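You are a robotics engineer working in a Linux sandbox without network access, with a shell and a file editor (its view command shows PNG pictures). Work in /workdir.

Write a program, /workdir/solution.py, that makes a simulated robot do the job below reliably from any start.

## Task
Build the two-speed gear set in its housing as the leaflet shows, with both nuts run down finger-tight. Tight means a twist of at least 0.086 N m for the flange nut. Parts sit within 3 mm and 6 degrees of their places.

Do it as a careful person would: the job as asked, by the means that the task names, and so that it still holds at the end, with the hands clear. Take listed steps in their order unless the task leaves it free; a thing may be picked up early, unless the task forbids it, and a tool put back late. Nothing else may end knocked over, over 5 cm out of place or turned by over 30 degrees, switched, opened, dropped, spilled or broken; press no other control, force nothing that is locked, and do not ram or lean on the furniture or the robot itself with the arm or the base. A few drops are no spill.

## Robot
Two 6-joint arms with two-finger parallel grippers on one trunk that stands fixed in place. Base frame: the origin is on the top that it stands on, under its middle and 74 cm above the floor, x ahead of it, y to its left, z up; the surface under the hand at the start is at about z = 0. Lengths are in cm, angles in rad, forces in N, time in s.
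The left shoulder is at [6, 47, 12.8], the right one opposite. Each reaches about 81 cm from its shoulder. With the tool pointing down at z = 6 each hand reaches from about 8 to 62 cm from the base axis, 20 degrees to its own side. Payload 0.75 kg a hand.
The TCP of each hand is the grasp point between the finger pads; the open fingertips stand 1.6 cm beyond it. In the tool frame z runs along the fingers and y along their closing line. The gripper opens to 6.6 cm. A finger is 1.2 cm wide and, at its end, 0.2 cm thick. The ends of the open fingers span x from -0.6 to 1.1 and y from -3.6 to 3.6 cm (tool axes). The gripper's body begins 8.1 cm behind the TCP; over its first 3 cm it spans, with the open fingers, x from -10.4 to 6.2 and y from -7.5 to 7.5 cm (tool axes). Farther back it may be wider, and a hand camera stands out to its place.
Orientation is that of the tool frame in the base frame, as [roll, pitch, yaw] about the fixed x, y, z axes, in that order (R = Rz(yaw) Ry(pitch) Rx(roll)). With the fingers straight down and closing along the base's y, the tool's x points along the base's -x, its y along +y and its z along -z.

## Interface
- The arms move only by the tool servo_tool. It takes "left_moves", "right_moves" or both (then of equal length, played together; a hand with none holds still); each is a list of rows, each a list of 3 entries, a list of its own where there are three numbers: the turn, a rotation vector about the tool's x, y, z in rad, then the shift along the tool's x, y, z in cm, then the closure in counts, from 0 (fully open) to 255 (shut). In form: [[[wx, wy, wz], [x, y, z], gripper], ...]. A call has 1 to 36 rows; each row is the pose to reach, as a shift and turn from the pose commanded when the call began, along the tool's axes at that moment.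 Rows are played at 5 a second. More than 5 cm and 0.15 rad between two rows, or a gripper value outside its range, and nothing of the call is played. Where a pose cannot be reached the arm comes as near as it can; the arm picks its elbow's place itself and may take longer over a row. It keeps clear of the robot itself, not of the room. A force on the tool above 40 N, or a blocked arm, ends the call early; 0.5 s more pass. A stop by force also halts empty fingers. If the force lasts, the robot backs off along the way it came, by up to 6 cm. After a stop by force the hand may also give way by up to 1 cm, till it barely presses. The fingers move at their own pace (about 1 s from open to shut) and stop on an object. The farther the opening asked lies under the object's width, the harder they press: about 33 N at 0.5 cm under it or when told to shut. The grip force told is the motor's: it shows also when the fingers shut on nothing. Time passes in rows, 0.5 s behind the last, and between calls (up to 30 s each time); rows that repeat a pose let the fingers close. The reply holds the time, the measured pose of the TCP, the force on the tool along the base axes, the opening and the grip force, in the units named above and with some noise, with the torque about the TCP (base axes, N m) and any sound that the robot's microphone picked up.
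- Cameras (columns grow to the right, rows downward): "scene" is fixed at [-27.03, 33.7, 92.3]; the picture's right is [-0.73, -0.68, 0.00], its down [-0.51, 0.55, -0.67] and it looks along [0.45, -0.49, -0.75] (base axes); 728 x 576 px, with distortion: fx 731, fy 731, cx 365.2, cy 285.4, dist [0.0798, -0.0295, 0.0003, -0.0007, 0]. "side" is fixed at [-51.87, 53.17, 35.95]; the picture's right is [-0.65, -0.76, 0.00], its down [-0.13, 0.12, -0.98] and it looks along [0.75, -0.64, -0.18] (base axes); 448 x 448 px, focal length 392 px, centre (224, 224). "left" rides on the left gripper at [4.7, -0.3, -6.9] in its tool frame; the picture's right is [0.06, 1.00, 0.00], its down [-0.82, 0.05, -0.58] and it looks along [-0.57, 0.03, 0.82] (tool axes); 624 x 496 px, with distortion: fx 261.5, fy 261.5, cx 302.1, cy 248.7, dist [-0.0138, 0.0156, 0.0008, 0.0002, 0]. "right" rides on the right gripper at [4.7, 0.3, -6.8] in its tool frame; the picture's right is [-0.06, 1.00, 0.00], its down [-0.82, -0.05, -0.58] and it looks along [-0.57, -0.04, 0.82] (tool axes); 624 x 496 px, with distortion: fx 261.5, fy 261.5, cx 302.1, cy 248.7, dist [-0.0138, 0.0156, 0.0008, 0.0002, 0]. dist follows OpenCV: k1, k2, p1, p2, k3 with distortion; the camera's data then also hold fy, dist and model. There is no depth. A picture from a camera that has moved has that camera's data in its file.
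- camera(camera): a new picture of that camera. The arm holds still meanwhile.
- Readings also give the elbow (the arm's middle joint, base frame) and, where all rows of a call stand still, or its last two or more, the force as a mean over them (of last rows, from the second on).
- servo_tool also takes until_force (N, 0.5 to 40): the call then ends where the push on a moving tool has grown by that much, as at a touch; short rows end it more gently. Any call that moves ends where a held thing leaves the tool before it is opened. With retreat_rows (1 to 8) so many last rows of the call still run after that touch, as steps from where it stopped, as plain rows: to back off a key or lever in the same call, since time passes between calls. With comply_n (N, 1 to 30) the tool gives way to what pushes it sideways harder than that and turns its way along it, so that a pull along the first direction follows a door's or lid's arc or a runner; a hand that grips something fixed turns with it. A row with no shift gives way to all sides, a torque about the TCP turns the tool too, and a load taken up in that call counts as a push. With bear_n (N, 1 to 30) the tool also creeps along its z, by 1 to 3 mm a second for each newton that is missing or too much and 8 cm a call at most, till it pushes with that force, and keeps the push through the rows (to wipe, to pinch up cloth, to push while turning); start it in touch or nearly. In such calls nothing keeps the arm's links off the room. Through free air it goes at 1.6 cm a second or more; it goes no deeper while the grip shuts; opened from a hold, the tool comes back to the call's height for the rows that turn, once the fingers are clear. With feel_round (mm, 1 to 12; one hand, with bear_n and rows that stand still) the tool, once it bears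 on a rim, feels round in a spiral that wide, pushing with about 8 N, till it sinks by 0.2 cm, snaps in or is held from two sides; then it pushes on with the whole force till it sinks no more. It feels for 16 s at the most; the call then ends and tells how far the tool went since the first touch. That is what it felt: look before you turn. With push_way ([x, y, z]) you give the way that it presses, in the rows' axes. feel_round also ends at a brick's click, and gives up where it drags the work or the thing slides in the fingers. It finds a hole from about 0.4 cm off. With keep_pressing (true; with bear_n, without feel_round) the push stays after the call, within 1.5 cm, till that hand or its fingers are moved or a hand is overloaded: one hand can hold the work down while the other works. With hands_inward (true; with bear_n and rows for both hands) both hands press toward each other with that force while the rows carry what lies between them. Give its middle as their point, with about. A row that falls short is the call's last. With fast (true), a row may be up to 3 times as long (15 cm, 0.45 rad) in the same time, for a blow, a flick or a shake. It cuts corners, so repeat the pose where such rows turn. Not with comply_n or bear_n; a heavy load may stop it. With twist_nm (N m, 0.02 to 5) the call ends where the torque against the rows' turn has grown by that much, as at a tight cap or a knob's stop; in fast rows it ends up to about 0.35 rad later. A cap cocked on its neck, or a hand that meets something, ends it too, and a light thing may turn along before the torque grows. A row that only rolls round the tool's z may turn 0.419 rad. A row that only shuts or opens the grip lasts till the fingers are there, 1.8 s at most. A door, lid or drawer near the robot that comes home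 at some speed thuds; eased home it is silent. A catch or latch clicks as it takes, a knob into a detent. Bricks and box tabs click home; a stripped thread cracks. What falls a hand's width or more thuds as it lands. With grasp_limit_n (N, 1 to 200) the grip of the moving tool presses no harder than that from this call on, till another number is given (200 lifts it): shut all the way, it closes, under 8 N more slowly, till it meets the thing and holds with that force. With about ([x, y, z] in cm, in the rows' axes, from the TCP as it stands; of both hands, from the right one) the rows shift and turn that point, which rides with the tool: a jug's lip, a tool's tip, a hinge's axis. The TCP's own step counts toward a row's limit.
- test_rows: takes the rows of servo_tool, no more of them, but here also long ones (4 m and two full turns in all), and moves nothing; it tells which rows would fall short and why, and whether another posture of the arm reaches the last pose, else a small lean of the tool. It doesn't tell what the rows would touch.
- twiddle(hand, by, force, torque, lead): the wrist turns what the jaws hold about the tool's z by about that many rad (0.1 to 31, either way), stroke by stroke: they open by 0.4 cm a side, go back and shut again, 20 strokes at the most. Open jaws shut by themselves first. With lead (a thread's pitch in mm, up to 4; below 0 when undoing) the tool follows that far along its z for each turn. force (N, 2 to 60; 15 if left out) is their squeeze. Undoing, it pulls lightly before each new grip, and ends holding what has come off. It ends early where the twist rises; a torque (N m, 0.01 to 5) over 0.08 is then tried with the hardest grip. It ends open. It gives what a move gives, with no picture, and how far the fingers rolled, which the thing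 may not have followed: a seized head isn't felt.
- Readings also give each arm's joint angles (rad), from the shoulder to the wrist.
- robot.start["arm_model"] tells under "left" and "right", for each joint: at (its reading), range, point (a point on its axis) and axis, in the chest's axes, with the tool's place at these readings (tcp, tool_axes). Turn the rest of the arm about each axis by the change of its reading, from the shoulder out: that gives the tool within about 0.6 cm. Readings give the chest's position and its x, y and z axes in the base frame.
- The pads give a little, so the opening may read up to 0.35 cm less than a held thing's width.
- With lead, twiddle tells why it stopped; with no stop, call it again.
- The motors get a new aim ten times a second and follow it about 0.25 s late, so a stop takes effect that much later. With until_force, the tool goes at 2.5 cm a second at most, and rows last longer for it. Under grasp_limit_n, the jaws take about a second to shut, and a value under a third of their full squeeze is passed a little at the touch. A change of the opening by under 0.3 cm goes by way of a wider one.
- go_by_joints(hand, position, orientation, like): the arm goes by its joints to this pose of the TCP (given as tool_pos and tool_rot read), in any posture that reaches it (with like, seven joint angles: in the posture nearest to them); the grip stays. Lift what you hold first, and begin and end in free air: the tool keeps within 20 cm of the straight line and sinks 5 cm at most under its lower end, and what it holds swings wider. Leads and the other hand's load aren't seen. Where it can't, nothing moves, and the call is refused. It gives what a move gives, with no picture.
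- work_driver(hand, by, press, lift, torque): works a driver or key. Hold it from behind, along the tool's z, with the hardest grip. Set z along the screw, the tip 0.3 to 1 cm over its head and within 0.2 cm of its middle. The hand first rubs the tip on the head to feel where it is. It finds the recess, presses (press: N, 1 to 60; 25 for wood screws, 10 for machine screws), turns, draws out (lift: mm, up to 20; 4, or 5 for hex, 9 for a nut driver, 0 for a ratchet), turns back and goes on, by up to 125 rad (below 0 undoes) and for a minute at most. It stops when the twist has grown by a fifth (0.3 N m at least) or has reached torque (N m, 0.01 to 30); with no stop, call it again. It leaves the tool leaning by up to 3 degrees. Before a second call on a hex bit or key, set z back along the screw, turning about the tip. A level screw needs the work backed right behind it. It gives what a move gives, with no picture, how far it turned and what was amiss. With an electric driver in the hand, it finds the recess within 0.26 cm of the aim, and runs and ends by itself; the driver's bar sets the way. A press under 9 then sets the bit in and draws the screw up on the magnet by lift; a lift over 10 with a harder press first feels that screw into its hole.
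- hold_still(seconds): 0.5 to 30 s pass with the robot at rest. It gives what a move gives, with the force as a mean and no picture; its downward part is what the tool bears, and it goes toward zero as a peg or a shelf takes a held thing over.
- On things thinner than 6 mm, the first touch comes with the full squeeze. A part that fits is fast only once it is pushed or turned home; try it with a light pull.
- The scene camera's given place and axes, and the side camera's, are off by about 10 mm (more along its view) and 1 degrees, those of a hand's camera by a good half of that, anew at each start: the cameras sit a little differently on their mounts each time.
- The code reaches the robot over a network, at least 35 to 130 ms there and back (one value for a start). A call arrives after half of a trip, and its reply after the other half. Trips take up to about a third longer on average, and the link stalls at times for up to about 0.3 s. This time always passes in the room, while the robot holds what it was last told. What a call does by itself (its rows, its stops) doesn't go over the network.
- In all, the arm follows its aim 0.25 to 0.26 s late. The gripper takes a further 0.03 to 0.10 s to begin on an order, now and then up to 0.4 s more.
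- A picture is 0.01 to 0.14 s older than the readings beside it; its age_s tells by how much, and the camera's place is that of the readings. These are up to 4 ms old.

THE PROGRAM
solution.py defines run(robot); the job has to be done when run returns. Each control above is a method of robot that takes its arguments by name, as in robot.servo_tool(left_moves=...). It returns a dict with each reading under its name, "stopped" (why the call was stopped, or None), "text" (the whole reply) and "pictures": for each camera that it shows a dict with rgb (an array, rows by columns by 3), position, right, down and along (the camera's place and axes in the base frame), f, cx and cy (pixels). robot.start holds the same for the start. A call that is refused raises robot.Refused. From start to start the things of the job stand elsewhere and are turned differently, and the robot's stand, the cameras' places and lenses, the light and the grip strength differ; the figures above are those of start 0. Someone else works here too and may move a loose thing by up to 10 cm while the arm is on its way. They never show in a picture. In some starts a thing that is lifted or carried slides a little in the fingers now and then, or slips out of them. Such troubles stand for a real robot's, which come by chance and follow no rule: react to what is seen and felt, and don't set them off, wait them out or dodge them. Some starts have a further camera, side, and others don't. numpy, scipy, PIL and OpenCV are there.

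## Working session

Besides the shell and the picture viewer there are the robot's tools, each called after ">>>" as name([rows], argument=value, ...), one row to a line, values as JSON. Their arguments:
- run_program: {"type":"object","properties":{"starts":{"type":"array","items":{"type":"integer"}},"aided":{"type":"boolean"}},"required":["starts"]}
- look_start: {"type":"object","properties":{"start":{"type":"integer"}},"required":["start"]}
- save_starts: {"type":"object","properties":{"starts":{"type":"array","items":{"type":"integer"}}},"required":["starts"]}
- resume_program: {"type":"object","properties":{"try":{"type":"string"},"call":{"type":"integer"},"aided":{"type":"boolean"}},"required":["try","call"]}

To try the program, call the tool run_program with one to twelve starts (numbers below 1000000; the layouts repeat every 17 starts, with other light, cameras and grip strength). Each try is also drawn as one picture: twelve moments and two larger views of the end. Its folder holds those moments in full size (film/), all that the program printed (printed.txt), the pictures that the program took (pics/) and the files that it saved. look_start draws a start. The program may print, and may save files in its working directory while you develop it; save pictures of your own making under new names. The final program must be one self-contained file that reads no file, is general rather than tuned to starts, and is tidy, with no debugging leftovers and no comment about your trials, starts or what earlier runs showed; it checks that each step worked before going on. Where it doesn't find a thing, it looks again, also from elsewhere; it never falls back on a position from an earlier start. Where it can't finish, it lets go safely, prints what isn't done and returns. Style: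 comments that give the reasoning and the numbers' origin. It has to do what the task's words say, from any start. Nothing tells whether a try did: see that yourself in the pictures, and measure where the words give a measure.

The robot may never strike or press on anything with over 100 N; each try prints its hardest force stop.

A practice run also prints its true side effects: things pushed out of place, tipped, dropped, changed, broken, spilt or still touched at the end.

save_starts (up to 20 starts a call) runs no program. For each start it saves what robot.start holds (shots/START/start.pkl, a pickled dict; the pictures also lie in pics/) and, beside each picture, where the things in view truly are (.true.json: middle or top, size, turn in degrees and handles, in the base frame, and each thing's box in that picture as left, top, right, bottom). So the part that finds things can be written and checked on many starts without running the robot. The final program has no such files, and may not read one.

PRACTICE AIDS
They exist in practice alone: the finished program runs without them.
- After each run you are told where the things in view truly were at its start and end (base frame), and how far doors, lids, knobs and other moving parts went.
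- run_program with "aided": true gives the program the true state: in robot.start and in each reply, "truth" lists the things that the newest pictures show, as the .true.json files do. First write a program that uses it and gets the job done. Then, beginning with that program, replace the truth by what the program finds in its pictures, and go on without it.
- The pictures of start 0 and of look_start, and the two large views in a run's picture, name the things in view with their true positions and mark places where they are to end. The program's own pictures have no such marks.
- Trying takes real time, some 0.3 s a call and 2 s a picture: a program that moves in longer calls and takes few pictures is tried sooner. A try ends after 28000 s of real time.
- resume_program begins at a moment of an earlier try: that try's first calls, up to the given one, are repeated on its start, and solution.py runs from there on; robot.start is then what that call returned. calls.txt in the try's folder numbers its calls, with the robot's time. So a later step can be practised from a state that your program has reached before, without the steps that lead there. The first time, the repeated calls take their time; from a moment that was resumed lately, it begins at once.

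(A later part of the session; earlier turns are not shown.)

```bash
cd /workdir; sed -i "s/        elif k=='nut':/        elif k=='checked': out+=' C%.2f'%v[0]\n        elif k=='strays': out+=' y%.2f'%(v[0] if r[:2]=='[(' else 0)\n        elif k=='nut':/" sm; ./sm 029
```

```text
== 029_start4

#0@54,114s ball_bearing/L c0.5 p0.00 h75 e.88 e.86 H.89 H.95 H.98 S.98(-0.1,-0.3,-0.3|4,8)
#1@69,135s ball_bearing/L c0.5 p0.00 h-105 e.94 e.92 H.92 H.93 b2.06 H.96 S.98(0.4,-0.2,-0.4|12,-5)
#2@86,158s <86 LAY input shaft 4.753 [22.28 32.43] 0.92> e.82 e.85 y0.78 C0.79 input_shaft/L c5.0 p0.92 h15 e.88 e.79 <107 >> servo_tool ['stopped in row 8 (left hand): the held thing left the tool; the commanded pose is now the measured one']> !!107 the left arm was stopped on its way; y0.61 C0.65 <112 RELAY 7.97 2.786 4.745 left [22. 28.] 1.63 1.571> e.79 e.77 b0.66 input_shaft/L c4.7 p0.92 h15 e.77 e.75 H.70(2,0,-1|1,-24,33) H.70(2,0,-1|1,-18,42) H.69 H.68(-1,0,-0|1,12,32) H.72 S.80(-0.2,-0.3,-0.2|2,12)
#3@139,313s <139 LAY output shaft 4.932 [24.51 25.96] 0.92> e.78 e.80 y0.50 C0.49 output_shaft/L c5.0 p1.05 h15 e.42 e.43 H.74(3,-1,-2|-15,-36,1) H.74(3,-1,-2|-14,-41,1) H.73 b2.74 W2.18 s0.72 H.70 H.69 s0.71 S.83(-0.0,0.0,0.2|2,-8)
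#4@169,393s small_drive_gear/R c1.9 p0.30 h75 e.69 e.68 H.63 H.64 H.60 H.61 s0.75 H.52 H.51 S.67(0.6,-0.5,-0.7|-9,-12)
#5@192,428s large_driven_gear/R c0.6 p0.00 h71 e.81 e.86 H.79 H.80 H.82 S.80(-0.0,-0.3,0.6|1,-10)
#6@213,458s spacer_sleeve/R c1.7 p0.30 h90 e.91 e.79 H.70 H.70 H.74 H.69 H.84(1,-2,-3|52,168,2) S.88(-0.4,-0.1,0.5|-2,-10)
#7@235,491s shift_collar/R c0.9 p0.15 h75 e.84 e.75 H.84 H.86 H.66 H.74(2,3,-3|77,-42,-0) S.52(0.3,0.9,-0.9|25,28)
#8@255,519s <255 NOLAY > shift_fork/R c1.3 p0.30 h1 e.87 e.89 H.91 H.91 H.93 H.80 S.80(-0.8,-0.4,0.1|15,-19)
#9@270,550s <270 LAY shift rail 4.507 [35.37 20.64] 0.78> e.79 e.88 y0.00 y0.67 C0.59 shift_rail/L c4.6 p0.78 h-150 e.62 e.83 <294 >> servo_tool ['stops so far: 1, the hardest at 40 N', 'stopped in row 1 (left hand): the force on the tool passed its limit at 40 N > !!294 the shift rail is not in the fingers; <295 >> servo_tool ['stops so far: 1, the hardest at 40 N']> <296 >> servo_tool ['stops so far: 1, the hardest at 40 N']> y0.49 <298 >> servo_tool ['stops so far: 1, the hardest at 40 N']> C0.48 shift_rail/L c4.7 p0.78 h-150 <300 >> servo_tool ['stops so far: 1, the hardest at 40 N']> e.52 <302 >> servo_tool ['stops so far: 1, the hardest at 40 N']> e.83 <304 >> servo_tool ['stops so far: 1, the hardest at 40 N']> <305 >> servo_tool ['stops so far: 1, the hardest at 40 N']> <306 >> servo_tool ['stops so far: 1, the hardest at 40 N']> <307 >> servo_tool ['stops so far: 1, the hardest at 40 N']> <308 >> servo_tool ['stops so far: 1, the hardest at 40 N']> <309 >> servo_tool ['stops so far: 1, the hardest at 40 N']> H.81(-6,-2,0|-17,93,-1) H.82(30,-4,11|-60,-488,6) <311 >> servo_tool ['stops so far: 1, the hardest at 40 N']> H.74(2,2,-0|29,-7,-0) H.70(2,2,-1|32,-7,-0) <313 >> servo_tool ['stops so far: 1, the hardest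 at 40 N']> <314 >> servo_tool ['stops so far: 1, the hardest at 40 N']> <315 >> servo_tool ['stops so far: 1, the hardest at 40 N']> <316 >> servo_tool ['stops so far: 1, the hardest at 40 N']> <317 >> servo_tool ['stops so far: 1, the hardest at 40 N']> <318 >> servo_tool ['stops so far: 1, the hardest at 40 N']> H.87(-6,0,-1|-5,73,1) H.89(-9,-0,-5|-5,114,2) <320 >> servo_tool ['stops so far: 1, the hardest at 40 N']> <321 >> servo_tool ['stops so far: 1, the hardest at 40 N']> S.71(0.7,0.4,-3.0|-11,20)
#10@322,699s large_drive_gear/R c1.3 p0.30 h95 <323 >> servo_tool ['stops so far: 1, the hardest at 40 N']> <324 >> servo_tool ['stops so far: 1, the hardest at 40 N']> e.83 <326 >> servo_tool ['stops so far: 1, the hardest at 40 N']> e.69 <328 >> servo_tool ['stops so far: 1, the hardest at 40 N']> <329 >> servo_tool ['stops so far: 1, the hardest at 40 N']> <330 >> servo_tool ['stops so far: 1, the hardest at 40 N']> H.74 <332 >> servo_tool ['stops so far: 1, the hardest at 40 N']> H.74 <334 >> servo_tool ['stops so far: 1, the hardest at 40 N']> <335 >> servo_tool ['stops so far: 1, the hardest at 40 N']> <336 >> servo_tool ['stops so far: 1, the hardest at 40 N']> <337 >> servo_tool ['stops so far: 1, the hardest at 40 N']> H.73 <339 >> servo_tool ['stops so far: 1, the hardest at 40 N']> <340 >> servo_tool ['stops so far: 1, the hardest at 40 N']> S.70(-0.3,-0.4,-0.5|-10,8)
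#11@341,728s small_driven_gear/L c0.6 p0.00 h-81 <342 >> servo_tool ['stops so far: 1, the hardest at 40 N']> <343 >> servo_tool ['stops so far: 1, the hardest at 40 N']> e.85 <345 >> servo_tool ['stops so far: 1, the hardest at 40 N']> e.80 <347 >> servo_tool ['stops so far: 1, the hardest at 40 N']> <348 >> servo_tool ['stops so far: 1, the hardest at 40 N']> <349 >> servo_tool ['stops so far: 1, the hardest at 40 N']> H.75 <351 >> servo_tool ['stops so far: 1, the hardest at 40 N']> H.73 <353 >> servo_tool ['stops so far: 1, the hardest at 40 N']> <354 >> servo_tool ['stops so far: 1, the hardest at 40 N']> <355 >> servo_tool ['stops so far: 1, the hardest at 40 N']> <356 >> servo_tool ['stops so far: 1, the hardest at 40 N']> <357 >> servo_tool ['stops so far: 1, the hardest at 40 N']> H.77 <359 >> servo_tool ['stops so far: 1, the hardest at 40 N']> <360 >> servo_tool ['stops so far: 1, the hardest at 40 N']> S.82(-0.0,-0.1,0.8|-20,7)
#12@361,757s bearing_plate/R c1.3 p0.15 h-90 <362 >> servo_tool ['stops so far: 1, the hardest at 40 N']> <363 >> servo_tool ['stops so far: 1, the hardest at 40 N']> e.93 <365 >> servo_tool ['stops so far: 1, the hardest at 40 N']> e.77 <367 >> servo_tool ['stops so far: 1, the hardest at 40 N']> <368 >> servo_tool ['stops so far: 1, the hardest at 40 N']> <369 >> servo_tool ['stops so far: 1, the hardest at 40 N']> <370 >> servo_tool ['stops so far: 1, the hardest at 40 N']> H.68 H.67 <372 >> servo_tool ['stops so far: 1, the hardest at 40 N']> b11.08 H.65 H.63 <374 >> servo_tool ['stops so far: 1, the hardest at 40 N']> <375 >> servo_tool ['stops so far: 1, the hardest at 40 N']> H.70 H.65 <377 >> servo_tool ['stops so far: 1, the hardest at 40 N']> <378 >> servo_tool ['stops so far: 1, the hardest at 40 N']> S.71(-0.4,0.4,1.2|11,13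)
#13@379,787s ball_bearing/L c0.5 p0.00 h-60 <380 >> servo_tool ['stops so far: 1, the hardest at 40 N']> <381 >> servo_tool ['stops so far: 1, the hardest at 40 N']> e.94 <383 >> servo_tool ['stops so far: 1, the hardest at 40 N']> e.87 <385 >> servo_tool ['stops so far: 1, the hardest at 40 N']> <386 >> servo_tool ['stops so far: 1, the hardest at 40 N']> <387 >> servo_tool ['stops so far: 1, the hardest at 40 N']> H.95 <389 >> servo_tool ['stops so far: 1, the hardest at 40 N']> H.95 <391 >> servo_tool ['stops so far: 1, the hardest at 40 N']> <392 >> servo_tool ['stops so far: 1, the hardest at 40 N']> b9.30 H.97 <394 >> servo_tool ['stops so far: 1, the hardest at 40 N']> <395 >> servo_tool ['stops so far: 1, the hardest at 40 N']> S.90(0.2,0.0,-0.4|17,-6)
#14@396,811s ball_bearing/L c0.5 p0.00 h-75 <397 >> servo_tool ['stops so far: 1, the hardest at 40 N']> e.95 <399 >> servo_tool ['stops so far: 1, the hardest at 40 N']> e.92 <401 >> servo_tool ['stops so far: 1, the hardest at 40 N']> <402 >> servo_tool ['stops so far: 1, the hardest at 40 N']> <403 >> servo_tool ['stops so far: 1, the hardest at 40 N']> H.89 <405 >> servo_tool ['stops so far: 1, the hardest at 40 N']> H.86 <407 >> servo_tool ['stops so far: 1, the hardest at 40 N']> b9.92 <408 >> servo_tool ['stops so far: 1, the hardest at 40 N']> W9.48 H.88 <410 >> servo_tool ['stops so far: 1, the hardest at 40 N']> b9.24 H.93 <412 >> servo_tool ['stops so far: 1, the hardest at 40 N']> <413 >> servo_tool ['stops so far: 1, the hardest at 40 N']> S.91(0.4,-0.4,-0.4|17,9)
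#15@414,837s <414 LAY flange nut 5.964 [ 39.77 -15.18] 0.78> <415 >> servo_tool ['stops so far: 1, the hardest at 40 N']> <416 >> servo_tool ['stops so far: 1, the hardest at 40 N']> e.92 <418 >> servo_tool ['stops so far: 1, the hardest at 40 N']> e.90 <420 >> servo_tool ['stops so far: 1, the hardest at 40 N']> <421 >> servo_tool ['stops so far: 1, the hardest at 40 N']> <422 >> servo_tool ['stops so far: 1, the hardest at 40 N']> <423 >> servo_tool ['stops so far: 1, the hardest at 40 N']> <424 >> servo_tool ['stops so far: 1, the hardest at 40 N']> <425 >> servo_tool ['stops so far: 1, the hardest at 40 N']> y0.20 <427 >> servo_tool ['stops so far: 1, the hardest at 40 N']> y0.37 <429 >> servo_tool ['stops so far: 1, the hardest at 40 N']> C0.21 <431 >> servo_tool ['stops so far: 1, the hardest at 40 N']> y0.38 <433 >> servo_tool ['stops so far: 1, the hardest at 40 N']> <434 >> servo_tool ['stops so far: 1, the hardest at 40 N']> C0.01 <436 >> servo_tool ['stops so far: 1, the hardest at 40 N']> y0.26 <438 >> servo_tool ['stops so far: 1, the hardest at 40 N']> C0.18 <440 >> servo_tool ['stops so far: 1, the hardest at 40 N']> y0.18 <442 >> servo_tool ['stops so far: 1, the hardest at 40 N']> y0.23 <444 >> servo_tool ['stops so far: 1, the hardest at 40 N']> y0.37 <446 >> servo_tool ['stops so far: 1, the hardest at 40 N']> <447 >> servo_tool ['stops so far: 1, the hardest at 40 N']> C0.15 <449 >> servo_tool ['stops so far: 1, the hardest at 40 N']> y0.39 <451 >> servo_tool ['stops so far: 1, the hardest at 40 N']> <452 >> servo_tool ['stops so far: 1, the hardest at 40 N']> C0.23 <454 >> servo_tool ['stops so far: 1, the hardest at 40 N']> y0.22 <456 >> servo_tool ['stops so far: 1, the hardest at 40 N']> y0.09 <458 >> servo_tool ['stops so far: 1, the hardest at 40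 N']> y0.00 <460 >> servo_tool ['stops so far: 1, the hardest at 40 N']> y0.22 <462 >> servo_tool ['stops so far: 1, the hardest at 40 N']> y0.00 <464 >> servo_tool ['stops so far: 1, the hardest at 40 N']> <465 >> servo_tool ['stops so far: 1, the hardest at 40 N']> <466 >> servo_tool ['stops so far: 1, the hardest at 40 N']> y0.22 <468 >> servo_tool ['stops so far: 1, the hardest at 40 N']> y0.00 <470 >> servo_tool ['stops so far: 1, the hardest at 40 N']> y0.00 <472 >> servo_tool ['stops so far: 1, the hardest at 40 N']> y0.11 <474 >> servo_tool ['stops so far: 1, the hardest at 40 N']> y0.28 <476 >> servo_tool ['stops so far: 1, the hardest at 40 N']> C0.03 <478 >> servo_tool ['stops so far: 1, the hardest at 40 N']> <479 >> servo_tool ['stops so far: 1, the hardest at 40 N']> <480 >> servo_tool ['stops so far: 1, the hardest at 40 N']> y0.42 <482 >> servo_tool ['stops so far: 1, the hardest at 40 N']> C0.26 <484 >> servo_tool ['stops so far: 1, the hardest at 40 N']> y0.23 <486 >> servo_tool ['stops so far: 1, the hardest at 40 N']> y0.29 <488 >> servo_tool ['stops so far: 1, the hardest at 40 N']> C0.00 <490 >> servo_tool ['stops so far: 1, the hardest at 40 N']> y0.22 <492 >> servo_tool ['stops so far: 1, the hardest at 40 N']> y0.00 <494 >> servo_tool ['stops so far: 1, the hardest at 40 N']> <495 >> servo_tool ['stops so far: 1, the hardest at 40 N']> y0.00 <497 >> servo_tool ['stops so far: 1, the hardest at 40 N']> y0.17 <499 >> servo_tool ['stops so far: 1, the hardest at 40 N']> y0.00 <501 >> servo_tool ['stops so far: 1, the hardest at 40 N']> <502 >> servo_tool ['stops so far: 1, the hardest at 40 N']> y0.14 <504 >> servo_tool ['stops so far: 1, the hardest at 40 N']> y0.18 !!505 not found: flange nut; <506 >> servo_tool ['stops so far: 1, the hardest at 40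 N']> <507 >> servo_tool ['stops so far: 1, the hardest at 40 N']> y0.21 <509 >> servo_tool ['stops so far: 1, the hardest at 40 N']> y0.29 <511 >> servo_tool ['stops so far: 1, the hardest at 40 N']> C0.24 <513 >> servo_tool ['stops so far: 1, the hardest at 40 N']> y0.24 <515 >> servo_tool ['stops so far: 1, the hardest at 40 N']> y0.25 <517 >> servo_tool ['stops so far: 1, the hardest at 40 N']> C0.15 <519 >> servo_tool ['stops so far: 1, the hardest at 40 N']> y0.00 <521 >> servo_tool ['stops so far: 1, the hardest at 40 N']> y0.17 <523 >> servo_tool ['stops so far: 1, the hardest at 40 N']> y0.44 <525 >> servo_tool ['stops so far: 1, the hardest at 40 N']> <526 >> servo_tool ['stops so far: 1, the hardest at 40 N']> C0.20 <528 >> servo_tool ['stops so far: 1, the hardest at 40 N']> y0.25 <530 >> servo_tool ['stops so far: 1, the hardest at 40 N']> <531 >> servo_tool ['stops so far: 1, the hardest at 40 N']> C0.16 <533 >> servo_tool ['stops so far: 1, the hardest at 40 N']> y0.23 <535 >> servo_tool ['stops so far: 1, the hardest at 40 N']> y0.17 <537 >> servo_tool ['stops so far: 1, the hardest at 40 N']> y0.14 <539 >> servo_tool ['stops so far: 1, the hardest at 40 N']> y0.23 <541 >> servo_tool ['stops so far: 1, the hardest at 40 N']> y0.00 <543 >> servo_tool ['stops so far: 1, the hardest at 40 N']> <544 >> servo_tool ['stops so far: 1, the hardest at 40 N']> <545 >> servo_tool ['stops so far: 1, the hardest at 40 N']> y0.27 <547 >> servo_tool ['stops so far: 1, the hardest at 40 N']> C0.13 <549 >> servo_tool ['stops so far: 1, the hardest at 40 N']> y0.17 <551 >> servo_tool ['stops so far: 1, the hardest at 40 N']> y0.00 <553 >> servo_tool ['stops so far: 1, the hardest at 40 N']> y0.02 <555 >> servo_tool ['stops so far: 1, the hardest at 40 N']> y0.00 <557 >> servo_tool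 ['stops so far: 1, the hardest at 40 N']> <558 >> servo_tool ['stops so far: 1, the hardest at 40 N']> y0.41 <560 >> servo_tool ['stops so far: 1, the hardest at 40 N']> C0.00 <562 >> servo_tool ['stops so far: 1, the hardest at 40 N']> y0.22 <564 >> servo_tool ['stops so far: 1, the hardest at 40 N']> <565 >> servo_tool ['stops so far: 1, the hardest at 40 N']> y0.00 <567 >> servo_tool ['stops so far: 1, the hardest at 40 N']> y0.26 <569 >> servo_tool ['stops so far: 1, the hardest at 40 N']> C0.08 <571 >> servo_tool ['stops so far: 1, the hardest at 40 N']> y0.29 <573 >> servo_tool ['stops so far: 1, the hardest at 40 N']> C0.00 <575 >> servo_tool ['stops so far: 1, the hardest at 40 N']> y0.16 <577 >> servo_tool ['stops so far: 1, the hardest at 40 N']> <578 >> servo_tool ['stops so far: 1, the hardest at 40 N']> y0.00 <580 >> servo_tool ['stops so far: 1, the hardest at 40 N']> y0.28 <582 >> servo_tool ['stops so far: 1, the hardest at 40 N']> C0.06 <584 >> servo_tool ['stops so far: 1, the hardest at 40 N']> y0.15 <586 >> servo_tool ['stops so far: 1, the hardest at 40 N']> y0.00 !!587 not found: flange nut; <588 >> servo_tool ['stops so far: 1, the hardest at 40 N']> y0.16 <590 >> servo_tool ['stops so far: 1, the hardest at 40 N']> y0.31 <592 >> servo_tool ['stops so far: 1, the hardest at 40 N']> C0.19 <594 >> servo_tool ['stops so far: 1, the hardest at 40 N']> y0.28 <596 >> servo_tool ['stops so far: 1, the hardest at 40 N']> <597 >> servo_tool ['stops so far: 1, the hardest at 40 N']> C0.02 <599 >> servo_tool ['stops so far: 1, the hardest at 40 N']> y0.28 <601 >> servo_tool ['stops so far: 1, the hardest at 40 N']> C0.13 <603 >> servo_tool ['stops so far: 1, the hardest at 40 N']> y0.20 <605 >> servo_tool ['stops so far: 1, the hardest at 40 N']> y0.23 <607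 >> servo_tool ['stops so far: 1, the hardest at 40 N']> y0.33 <609 >> servo_tool ['stops so far: 1, the hardest at 40 N']> <610 >> servo_tool ['stops so far: 1, the hardest at 40 N']> C0.16 <612 >> servo_tool ['stops so far: 1, the hardest at 40 N']> y0.22 <614 >> servo_tool ['stops so far: 1, the hardest at 40 N']> <615 >> servo_tool ['stops so far: 1, the hardest at 40 N']> y0.12 <617 >> servo_tool ['stops so far: 1, the hardest at 40 N']> y0.00 <619 >> servo_tool ['stops so far: 1, the hardest at 40 N']> y0.00 <621 >> servo_tool ['stops so far: 1, the hardest at 40 N']> y0.23 <623 >> servo_tool ['stops so far: 1, the hardest at 40 N']> y0.00 <625 >> servo_tool ['stops so far: 1, the hardest at 40 N']> <626 >> servo_tool ['stops so far: 1, the hardest at 40 N']> <627 >> servo_tool ['stops so far: 1, the hardest at 40 N']> y0.22 <629 >> servo_tool ['stops so far: 1, the hardest at 40 N']> y0.00 <631 >> servo_tool ['stops so far: 1, the hardest at 40 N']> y0.00 <633 >> servo_tool ['stops so far: 1, the hardest at 40 N']> y0.00 <635 >> servo_tool ['stops so far: 1, the hardest at 40 N']> y0.45 <637 >> servo_tool ['stops so far: 1, the hardest at 40 N']> C0.20 <639 >> servo_tool ['stops so far: 1, the hardest at 40 N']> <640 >> servo_tool ['stops so far: 1, the hardest at 40 N']> <641 >> servo_tool ['stops so far: 1, the hardest at 40 N']> y0.34 <643 >> servo_tool ['stops so far: 1, the hardest at 40 N']> C0.13 <645 >> servo_tool ['stops so far: 1, the hardest at 40 N']> y0.22 <647 >> servo_tool ['stops so far: 1, the hardest at 40 N']> y0.29 <649 >> servo_tool ['stops so far: 1, the hardest at 40 N']> C0.00 <651 >> servo_tool ['stops so far: 1, the hardest at 40 N']> y0.17 <653 >> servo_tool ['stops so far: 1, the hardest at 40 N']> y0.00 <655 >> servo_tool ['stops so far: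 1, the hardest at 40 N']> <656 >> servo_tool ['stops so far: 1, the hardest at 40 N']> y0.00 <658 >> servo_tool ['stops so far: 1, the hardest at 40 N']> y0.15 <660 >> servo_tool ['stops so far: 1, the hardest at 40 N']> y0.07 <662 >> servo_tool ['stops so far: 1, the hardest at 40 N']> <663 >> servo_tool ['stops so far: 1, the hardest at 40 N']> y0.37 <665 >> servo_tool ['stops so far: 1, the hardest at 40 N']> <666 >> servo_tool ['stops so far: 1, the hardest at 40 N']> C0.18 <668 >> servo_tool ['stops so far: 1, the hardest at 40 N']> y0.00 !!669 not found: flange nut; <670 >> servo_tool ['stops so far: 1, the hardest at 40 N']> <671 >> servo_tool ['stops so far: 1, the hardest at 40 N']> y0.16 <673 >> servo_tool ['stops so far: 1, the hardest at 40 N']> y0.29 <675 >> servo_tool ['stops so far: 1, the hardest at 40 N']> C0.26 <677 >> servo_tool ['stops so far: 1, the hardest at 40 N']> y0.27 <679 >> servo_tool ['stops so far: 1, the hardest at 40 N']> C0.24 <681 >> servo_tool ['stops so far: 1, the hardest at 40 N']> y0.00 <683 >> servo_tool ['stops so far: 1, the hardest at 40 N']> y0.00 <685 >> servo_tool ['stops so far: 1, the hardest at 40 N']> y0.30 <687 >> servo_tool ['stops so far: 1, the hardest at 40 N']> C0.11 <689 >> servo_tool ['stops so far: 1, the hardest at 40 N']> y0.11 <691 >> servo_tool ['stops so far: 1, the hardest at 40 N']> y0.00 <693 >> servo_tool ['stops so far: 1, the hardest at 40 N']> y0.18 <695 >> servo_tool ['stops so far: 1, the hardest at 40 N']> y0.23 <697 >> servo_tool ['stops so far: 1, the hardest at 40 N']> y0.41 <699 >> servo_tool ['stops so far: 1, the hardest at 40 N']> C0.30 <701 >> servo_tool ['stops so far: 1, the hardest at 40 N']> <702 >> servo_tool ['stops so far: 1, the hardest at 40 N']> <703 >> servo_tool ['stops so far: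 1, the hardest at 40 N']> y0.17 <704 RELAY 110.636 1.856 77.8 left [18.  8.] 1.78 1.571> <705 >> servo_tool ['stops so far: 1, the hardest at 40 N']> e.72 !!706 the flange nut has moved; <706 RELAY 108.888 0.818 77.8 left [18.  8.] 1.78 1.571> <707 >> servo_tool ['stops so far: 1, the hardest at 40 N']> e.76 <709 >> servo_tool ['stops so far: 1, the hardest at 40 N']> e.23 <711 >> servo_tool ['stops so far: 1, the hardest at 40 N']> <712 >> servo_tool ['stops so far: 1, the hardest at 40 N']> !!712 the flange nut is not in the fingers; <713 >> servo_tool ['stops so far: 1, the hardest at 40 N']> <714 >> servo_tool ['stops so far: 1, the hardest at 40 N']> y0.40 <716 >> servo_tool ['stops so far: 1, the hardest at 40 N']> C0.14 <718 >> servo_tool ['stops so far: 1, the hardest at 40 N']> y0.39 <720 >> servo_tool ['stops so far: 1, the hardest at 40 N']> <721 >> servo_tool ['stops so far: 1, the hardest at 40 N']> C0.13 <723 >> servo_tool ['stops so far: 1, the hardest at 40 N']> y0.45 <725 >> servo_tool ['stops so far: 1, the hardest at 40 N']> <726 >> servo_tool ['stops so far: 1, the hardest at 40 N']> C0.12 <728 >> servo_tool ['stops so far: 1, the hardest at 40 N']> y0.47 <730 >> servo_tool ['stops so far: 1, the hardest at 40 N']> C0.23 <732 >> servo_tool ['stops so far: 1, the hardest at 40 N']> y0.13 <734 >> servo_tool ['stops so far: 1, the hardest at 40 N']> y0.00 <736 >> servo_tool ['stops so far: 1, the hardest at 40 N']> y0.16 <738 >> servo_tool ['stops so far: 1, the hardest at 40 N']> y0.00 <740 >> servo_tool ['stops so far: 1, the hardest at 40 N']> <741 >> servo_tool ['stops so far: 1, the hardest at 40 N']> y0.44 <743 >> servo_tool ['stops so far: 1, the hardest at 40 N']> C0.00 <745 >> servo_tool ['stops so far: 1, the hardest at 40 N']> y0.22 <747 >> servo_tool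 ['stops so far: 1, the hardest at 40 N']> y0.16 <749 >> servo_tool ['stops so far: 1, the hardest at 40 N']> y0.20 <751 >> servo_tool ['stops so far: 1, the hardest at 40 N']> y0.00 <753 >> servo_tool ['stops so far: 1, the hardest at 40 N']> y0.15 <755 >> servo_tool ['stops so far: 1, the hardest at 40 N']> y0.00 <757 >> servo_tool ['stops so far: 1, the hardest at 40 N']> y0.24 <759 >> servo_tool ['stops so far: 1, the hardest at 40 N']> y0.20 <761 >> servo_tool ['stops so far: 1, the hardest at 40 N']> <762 >> servo_tool ['stops so far: 1, the hardest at 40 N']> y0.34 <764 >> servo_tool ['stops so far: 1, the hardest at 40 N']> C0.17 <766 >> servo_tool ['stops so far: 1, the hardest at 40 N']> y0.00 <768 >> servo_tool ['stops so far: 1, the hardest at 40 N']> <769 >> servo_tool ['stops so far: 1, the hardest at 40 N']> y0.28 <771 >> servo_tool ['stops so far: 1, the hardest at 40 N']> C0.13 <773 >> servo_tool ['stops so far: 1, the hardest at 40 N']> y0.09 <775 >> servo_tool ['stops so far: 1, the hardest at 40 N']> <776 >> servo_tool ['stops so far: 1, the hardest at 40 N']> <777 >> servo_tool ['stops so far: 1, the hardest at 40 N']> y0.00 <779 >> servo_tool ['stops so far: 1, the hardest at 40 N']> y0.20 <781 >> servo_tool ['stops so far: 1, the hardest at 40 N']> y0.00 <783 >> servo_tool ['stops so far: 1, the hardest at 40 N']> y0.00 <785 >> servo_tool ['stops so far: 1, the hardest at 40 N']> y0.19 <787 >> servo_tool ['stops so far: 1, the hardest at 40 N']> y0.00 <789 >> servo_tool ['stops so far: 1, the hardest at 40 N']> y0.00 !!790 not found: flange nut; <791 >> servo_tool ['stops so far: 1, the hardest at 40 N']> y0.42 <793 >> servo_tool ['stops so far: 1, the hardest at 40 N']> C0.17 <795 >> servo_tool ['stops so far: 1, the hardest at 40 N']> y0.40 <797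 >> servo_tool ['stops so far: 1, the hardest at 40 N']> <798 >> servo_tool ['stops so far: 1, the hardest at 40 N']> C0.17 <800 >> servo_tool ['stops so far: 1, the hardest at 40 N']> y0.47 <802 >> servo_tool ['stops so far: 1, the hardest at 40 N']> <803 >> servo_tool ['stops so far: 1, the hardest at 40 N']> C0.20 <805 >> servo_tool ['stops so far: 1, the hardest at 40 N']> y0.43 <807 >> servo_tool ['stops so far: 1, the hardest at 40 N']> C0.22 <809 >> servo_tool ['stops so far: 1, the hardest at 40 N']> y0.16 <811 >> servo_tool ['stops so far: 1, the hardest at 40 N']> y0.00 <813 >> servo_tool ['stops so far: 1, the hardest at 40 N']> y0.27 <815 >> servo_tool ['stops so far: 1, the hardest at 40 N']> C0.13 <817 >> servo_tool ['stops so far: 1, the hardest at 40 N']> <818 >> servo_tool ['stops so far: 1, the hardest at 40 N']> y0.11 <820 >> servo_tool ['stops so far: 1, the hardest at 40 N']> y0.16 <822 >> servo_tool ['stops so far: 1, the hardest at 40 N']> y0.15 <824 >> servo_tool ['stops so far: 1, the hardest at 40 N']> y0.05 <826 >> servo_tool ['stops so far: 1, the hardest at 40 N']> <827 >> servo_tool ['stops so far: 1, the hardest at 40 N']> <828 >> servo_tool ['stops so far: 1, the hardest at 40 N']> y0.14 <830 >> servo_tool ['stops so far: 1, the hardest at 40 N']> y0.34 <832 >> servo_tool ['stops so far: 1, the hardest at 40 N']> C0.22 <834 >> servo_tool ['stops so far: 1, the hardest at 40 N']> y0.00 <836 >> servo_tool ['stops so far: 1, the hardest at 40 N']> y0.18 <838 >> servo_tool ['stops so far: 1, the hardest at 40 N']> <839 >> servo_tool ['stops so far: 1, the hardest at 40 N']> y0.00 <841 >> servo_tool ['stops so far: 1, the hardest at 40 N']> y0.00 <843 >> servo_tool ['stops so far: 1, the hardest at 40 N']> y0.19 <845 >> servo_tool ['stops so far: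 1, the hardest at 40 N']> y0.00 <847 >> servo_tool ['stops so far: 1, the hardest at 40 N']> y0.10 <849 >> servo_tool ['stops so far: 1, the hardest at 40 N']> y0.19 <851 >> servo_tool ['stops so far: 1, the hardest at 40 N']> y0.00 <853 >> servo_tool ['stops so far: 1, the hardest at 40 N']> <854 >> servo_tool ['stops so far: 1, the hardest at 40 N']> y0.13 <856 >> servo_tool ['stops so far: 1, the hardest at 40 N']> y0.00 <858 >> servo_tool ['stops so far: 1, the hardest at 40 N']> y0.18 <860 >> servo_tool ['stops so far: 1, the hardest at 40 N']> y0.19 <862 >> servo_tool ['stops so far: 1, the hardest at 40 N']> y0.09 <864 >> servo_tool ['stops so far: 1, the hardest at 40 N']> <865 >> servo_tool ['stops so far: 1, the hardest at 40 N']> y0.21 !!866 not found: flange nut; <866 GIVEUP not found: flange nut> <867 >> servo_tool ['stops so far: 1, the hardest at 40 N']> <868 >> servo_tool ['stops so far: 1, the hardest at 40 N']>
< truncated lines 20-37 >
..._tool ['stops so far: 1, the hardest at 40 N']> e.29 <731 >> servo_tool ['stops so far: 1, the hardest at 40 N']> e.37 <733 >> servo_tool ['stops so far: 1, the hardest at 40 N']> <734 >> servo_tool ['stops so far: 1, the hardest at 40 N']> <735 >> servo_tool ['stops so far: 1, the hardest at 40 N']> <736 >> servo_tool ['stops so far: 1, the hardest at 40 N']> <737 >> servo_tool ['stops so far: 1, the hardest at 40 N']> <738 >> servo_tool ['stops so far: 1, the hardest at 40 N']> <738 RELAY 110.607 0.773 77.8 right [ 30. -32.] 1.78 1.571> <739 >> servo_tool ['stops so far: 1, the hardest at 40 N']> e.29 <741 >> servo_tool ['stops so far: 1, the hardest at 40 N']> e.32 <743 >> servo_tool ['stops so far: 1, the hardest at 40 N']> <744 >> servo_tool ['stops so far: 1, the hardest at 40 N']> <745 >> servo_tool ['stops so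 far: 1, the hardest at 40 N']> <746 >> servo_tool ['stops so far: 1, the hardest at 40 N']> <747 >> servo_tool ['stops so far: 1, the hardest at 40 N']> <748 >> servo_tool ['stops so far: 1, the hardest at 40 N']> <749 >> servo_tool ['stops so far: 1, the hardest at 40 N']> <749 RELAY 110.551 0.763 77.8 right [ 30. -32.] 1.78 1.571> <750 >> servo_tool ['stops so far: 1, the hardest at 40 N']> e.29 <752 >> servo_tool ['stops so far: 1, the hardest at 40 N']> e.44 <754 >> servo_tool ['stops so far: 1, the hardest at 40 N']> <755 >> servo_tool ['stops so far: 1, the hardest at 40 N']> <756 >> servo_tool ['stops so far: 1, the hardest at 40 N']> <757 >> servo_tool ['stops so far: 1, the hardest at 40 N']> <758 >> servo_tool ['stops so far: 1, the hardest at 40 N']> <759 >> servo_tool ['stops so far: 1, the hardest at 40 N']> <760 >> servo_tool ['stops so far: 1, the hardest at 40 N']> <760 RELAY 110.533 0.76 77.8 right [ 30. -32.] 1.78 1.571> <761 >> servo_tool ['stops so far: 1, the hardest at 40 N']> e.31 <763 >> servo_tool ['stops so far: 1, the hardest at 40 N']> e.35 <765 >> servo_tool ['stops so far: 1, the hardest at 40 N']> <766 >> servo_tool ['stops so far: 1, the hardest at 40 N']> <767 >> servo_tool ['stops so far: 1, the hardest at 40 N']> <768 >> servo_tool ['stops so far: 1, the hardest at 40 N']> <769 >> servo_tool ['stops so far: 1, the hardest at 40 N']> <770 >> servo_tool ['stops so far: 1, the hardest at 40 N']> <771 >> servo_tool ['stops so far: 1, the hardest at 40 N']> !!771 no hand can bring the flange nut to its place; <771 RELAY 110.554 0.766 77.8 right [ 30. -32.] 1.78 1.571> <772 >> servo_tool ['stops so far: 1, the hardest at 40 N']> e.29 <774 >> servo_tool ['stops so far: 1, the hardest at 40 N']> e.35 <776 >> servo_tool ['stops so far: 1, the hardest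 at 40 N']> <777 >> servo_tool ['stops so far: 1, the hardest at 40 N']> <778 >> servo_tool ['stops so far: 1, the hardest at 40 N']> <779 >> servo_tool ['stops so far: 1, the hardest at 40 N']> <780 >> servo_tool ['stops so far: 1, the hardest at 40 N']> <781 >> servo_tool ['stops so far: 1, the hardest at 40 N']> <782 >> servo_tool ['stops so far: 1, the hardest at 40 N']> <782 RELAY 110.579 0.768 77.8 right [ 30. -32.] 1.78 1.571> <783 >> servo_tool ['stops so far: 1, the hardest at 40 N']> e.33 <785 >> servo_tool ['stops so far: 1, the hardest at 40 N']> e.37 <787 >> servo_tool ['stops so far: 1, the hardest at 40 N']> <788 >> servo_tool ['stops so far: 1, the hardest at 40 N']> <789 >> servo_tool ['stops so far: 1, the hardest at 40 N']> <790 >> servo_tool ['stops so far: 1, the hardest at 40 N']> <791 >> servo_tool ['stops so far: 1, the hardest at 40 N']> <792 >> servo_tool ['stops so far: 1, the hardest at 40 N']> <793 >> servo_tool ['stops so far: 1, the hardest at 40 N']> <793 RELAY 110.52 0.758 77.8 right [ 30. -32.] 1.78 1.571> <794 >> servo_tool ['stops so far: 1, the hardest at 40 N']> e.28 <796 >> servo_tool ['stops so far: 1, the hardest at 40 N']> e.35 <798 >> servo_tool ['stops so far: 1, the hardest at 40 N']> <799 >> servo_tool ['stops so far: 1, the hardest at 40 N']> <800 >> servo_tool ['stops so far: 1, the hardest at 40 N']> <801 >> servo_tool ['stops so far: 1, the hardest at 40 N']> <802 >> servo_tool ['stops so far: 1, the hardest at 40 N']> <803 >> servo_tool ['stops so far: 1, the hardest at 40 N']> <804 >> servo_tool ['stops so far: 1, the hardest at 40 N']> <804 RELAY 110.591 0.769 77.8 right [ 30. -32.] 1.78 1.571> <805 >> servo_tool ['stops so far: 1, the hardest at 40 N']> e.76 <807 >> servo_tool ['stops so far: 2, the hardest at 50 N',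 'stopped in row 13 (right hand): the force on the tool passed its limit at 50 > e.59 <809 >> servo_tool ['stops so far: 3, the hardest at 50 N', 'stopped in row 4 (right hand): the force on the tool passed its limit at 46 N> <810 >> servo_tool ['stops so far: 4, the hardest at 50 N', 'stopped in row 4 (right hand): the force on the tool passed its limit at 48 N> <811 >> servo_tool ['stops so far: 5, the hardest at 50 N', 'stopped in row 4 (right hand): the force on the tool passed its limit at 48 N> <812 >> servo_tool ['stops so far: 5, the hardest at 50 N']> !!812 the flange nut is not in the fingers; <812 GIVEUP the flange nut is not in the fingers> <813 >> servo_tool ['stops so far: 5, the hardest at 50 N']> <814 >> servo_tool ['stops so far: 5, the hardest at 50 N']> <815 >> servo_tool ['stops so far: 5, the hardest at 50 N']>
```

```bash
cd /workdir && ls && wc -l src/*.py dev/*.py && cat sm && cat lg && cat dev/hook.py
```

```text
build.py
dev
lg
mont.py
pics
runs
shots
sm
solution.py
src
src_025
src_026
start0
t.py
t2.py
v
x.py
    91 src/a_geom.py
   137 src/b_shape.py
   253 src/c_parts.py
   232 src/d_view.py
   275 src/e_arm.py
   377 src/f_bench.py
   479 src/g_job.py
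    29 dev/ba.py
    63 dev/ba2.py
    67 dev/ba3.py
    86 dev/base.py
    29 dev/bias.py
    31 dev/cal0.py
     7 dev/calls.py
    43 dev/det.py
    25 dev/det2.py
    17 dev/hmodel.py
    75 dev/hook.py
    16 dev/kin.py
    24 dev/lag.py
    52 dev/lib.py
    12 dev/mont.py
    69 dev/old_a.py
   104 dev/old_b.py
    22 dev/plan.py
    21 dev/show.py
    17 dev/stray.py
     3 dev/sub.py
     7 dev/truth.py
    79 dev/vis0.py
    35 dev/x_drop.py
  2777 total
#!/usr/bin/env python3
# compact per-step summary of a run
import sys,re,glob
for pat in sys.argv[1:]:
  for d in sorted(glob.glob(f'/workdir/runs/{pat}*')):
    print('==',d.split('/')[-1]); out=''
    for l in open(d+'/dbg.txt'):
        m=re.match(r'\[(\d+) (\d+)s\] +(\S+) ?(.*)',l)
        if not m: continue
        n,t,k,r=m.groups(); num=lambda s:[float(x) for x in re.findall(r'-?\d+\.?\d*(?:e[-+]\d+)?',s)]; v=num(r)
        if k=='STATE': print(out); out=f'#{r}@{n},{t}s'
        elif k=='STEP': out+=' '+re.sub(r' \d.*','',r).replace(' left','/L').replace(' right','/R').replace(' ','_')+' c%.1f p%.2f h%.0f'%tuple(v[-3:])
        elif k=='examine': out+=' e%s'%(('%.2f'%v[0])[1:] if v else '-')
        elif k=='held': out+=' H%s'%('%.2f'%v[0])[1:]+('(%.0f,%.0f,%.0f|%.0f,%.0f,%.0f)'%tuple(v[2:8]) if max(map(abs,v[2:5]))>1.5 or max(map(abs,v[5:8]))>30 else '')
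        elif k=='sight' and v[0]<.75: out+=' s%.2f'%v[0]
        elif k=='bring' and (v[3]>2.7 or abs(v[1])+abs(v[2])>4): out+=' b%.2f'%(v[0]+v[3]/10)
        elif k=='wiggle': out+=' W%.2f'%(v[0]+v[3]/10)
        elif k=='seated': out+=' S%s(%.1f,%.1f,%.1f|%.0f,%.0f)'%(('%.2f'%v[0])[1:],*v[2:7])
        elif k=='stroke': out+=' t%.1f/%.2f'%(v[0],v[2])
        elif k=='checked': out+=' C%.2f'%v[0]
        elif k=='strays': out+=' y%.2f'%(v[0] if r[:2]=='[(' else 0)
        elif k=='nut': out+=' z%.2f'%v[1]
        elif k=='TROUBLE': out+=f' !!{n} '+r.split(' [')[0]+';'
        elif k in('EXC','>>') or k.isupper() and k!='TRUTH': out+=f' <{n} {k} {r[:130]}>'
    print(out)
#!/bin/bash
cat /workdir/runs/$1*/dbg.txt | python3 -c "
import sys,re
for l in sys.stdin:
    l=re.sub(r'\[([-\d. e+]+)\]',lambda m:'['+' '.join('%.1f'%float(x) for x in m.group(1).split())+']',l)
    print(re.sub(' +',' ',l.rstrip()).replace('array','')[:${W:-200}])"
# ---- development hooks (not part of the final file) ----
import pickle as _pk, time as _time, traceback as _tb, sys as _sys, io as _io, os as _os, glob as _glob
np.set_printoptions(precision=2,suppress=True,linewidth=190)
_SH={k:v for k,v in list(globals().items()) if isinstance(v,Shape)}
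_CL={k:v for k,v in list(globals().items()) if isinstance(v,type) and v.__module__==Shape.__module__}
_NM={id(v):k for k,v in {**_SH,**_CL}.items()}
class _P(_pk.Pickler):
    def persistent_id(s,o): return 'robot' if isinstance(o,_Log) else 'view' if isinstance(o,View) else _NM.get(id(o))
class _U(_pk.Unpickler):
    def persistent_load(s,k): return _L if k=='robot' else None if k=='view' else globals()[k]
_L=None
def _stack(): 
    f=_sys._getframe(2); o=[]
    while f and f.f_code.co_name not in('run',):
        if not f.f_code.co_name.startswith(('_','<')): o.append(f.f_code.co_name)
        f=f.f_back
    return o[::-1]
def _rec(kind,**k):
    if _L: _pk.dump(dict(k,kind=kind,call=_L.n,t=_L.t,stack=_stack()),_L.f); _L.f.flush()
def dbg(*a):
    if _L: print('[%d %.0fs]'%(_L.n,_L.t),*[round(float(x),3) if isinstance(x,(float,np.floating)) else x for x in a],file=_L.txt,flush=True)
class _Log:
    def __init__(s,robot):
        s.r=robot; s.start=robot.start; s.Refused=robot.Refused; s.f=open('rec.pkl','wb'); s.txt=open('dbg.txt','w'); s.n=0; s.t=0; s.truth=None; _os.makedirs('im',exist_ok=True)
    def __getattr__(s,n):
        def _f(**k):
            r=getattr(s.r,n)(**k); s.n+=1; s.t=r.get('time_s',s.t); q=dict(r); q['pictures']={}
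            if r.get('truth'): s.truth=r['truth']
            for c,p in r.get('pictures',{}).items():
                p['id']='%d_%s'%(s.n,c); cv2.imwrite('im/%s.png'%p['id'],p['rgb'][...,::-1]); q['pictures'][c]=dict(p,rgb=None)
            _rec('call',name=n,args=k,reply=q)
            if n!='camera':
                x=[l for l in r['text'].split('\n') if l.strip() and not l.startswith(('left_','right_','chest','time_s')) and 'joints allow' not in l]
                if r['stopped'] or x: dbg('   >>',n,x or r['stopped'])
            return r
        return _f
def _wrap(cls,name,after):
    f=getattr(cls,name)
    def _g(s,*a,**k):
        r=f(s,*a,**k); after(s,r,*a,**k); return r
    setattr(cls,name,_g)
def _v(s,r,p,things=()): s.id=p.get('id'); s.covers=[]
_wrap(View,'__init__',_v)
_wrap(View,'cover',lambda s,r,c,margin=4: s.covers.append((carry(inv(s.pose),c),margin)))
def _fit(s,r,shape,pose,spread,reaches=(5,3,2,1.5),expected=None,**k):
    _rec('fit',view=s.id,cam=s.pose,shape=_NM.get(id(shape)),pose=pose,spread=spread,reaches=reaches,expected=expected,fit=tuple(r),things=[(_NM.get(id(t.shape)),t.pose) for t in s.things],covers=list(s.covers))
_wrap(View,'fit',_fit)
def _look(s,v,*a,**k): _rec('look',view=v.id,cam=v.pose,side=s.side,joints=s.joints,tool=s.tool,covers=list(v.covers),width=s.width)
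_wrap(Arm,'look',_look)
def _play(s,r,aims,**k): _rec('play',side=s.side,aim=aims[-1],n=len(aims),joints=s.joints,tool=s.tool,ok=r)
_wrap(Arm,'play',_play)
def save(o,name='end'):
    with open('state_%s.pkl'%name,'wb') as f: _P(f).dump(o)
    dbg('STATE',name)
def load(run,name):
    with open(_glob.glob('/workdir/runs/%s*/state_%s.pkl'%(run,name))[0],'rb') as f: return _U(f).load()
_run=run
def run(robot):
    global _L
    _L=_Log(robot); t=_time.time()
    try: (globals().get('dev_run') or _run)(_L)
    except Exception as e: m=' > '.join('%s:%d'%(f.name,f.lineno) for f in _tb.extract_tb(e.__traceback__))+' '+repr(e); print(m); dbg('EXC',m)
    print('calls',_L.n,'sim',_L.t,'real',round(_time.time()-t),'cpu',round(_time.process_time()))
def truth_near(goal,r=1.5,name=''):
    return ['%s %s z%s tilt%s yaw%s'%(t['name'],t['centre'][:2],t['foot_top_z'],t['tilt'],t['yaw']) for t in (_L.truth or []) if norm(np.array(t['centre'][:2])-goal[:2,3])<r and name in t['name']]
def resume(robot,run,k):
    job=load(run,k)
    for arm in job.arms: arm.view=View(robot.camera(camera=arm.side)['pictures'][arm.side])
    return job
def truth_off(pose,shape):
    c=carry(pose,{'shift fork':[-2.3,0,1.2],'bearing plate':[0,-1.15,.5]}.get(shape.name,[0,0,{'shaft':8.2,' rail':6.8}.get(shape.name[-5:],round(shape.height+.01,1))/2]))
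    T=[t for t in (_L.truth or []) if shape.name in t['name']]
    if not T: return ''
    t=min(T,key=lambda t:norm(c-t['centre']))
    return 'ERR %s tilt%s yaw%.0f'%(np.round((c-t['centre'])*10,1),t['tilt'],wrap(np.degrees(yaw_of(pose))-t['yaw'],360/shape.fold) if shape.fold else 0)
```

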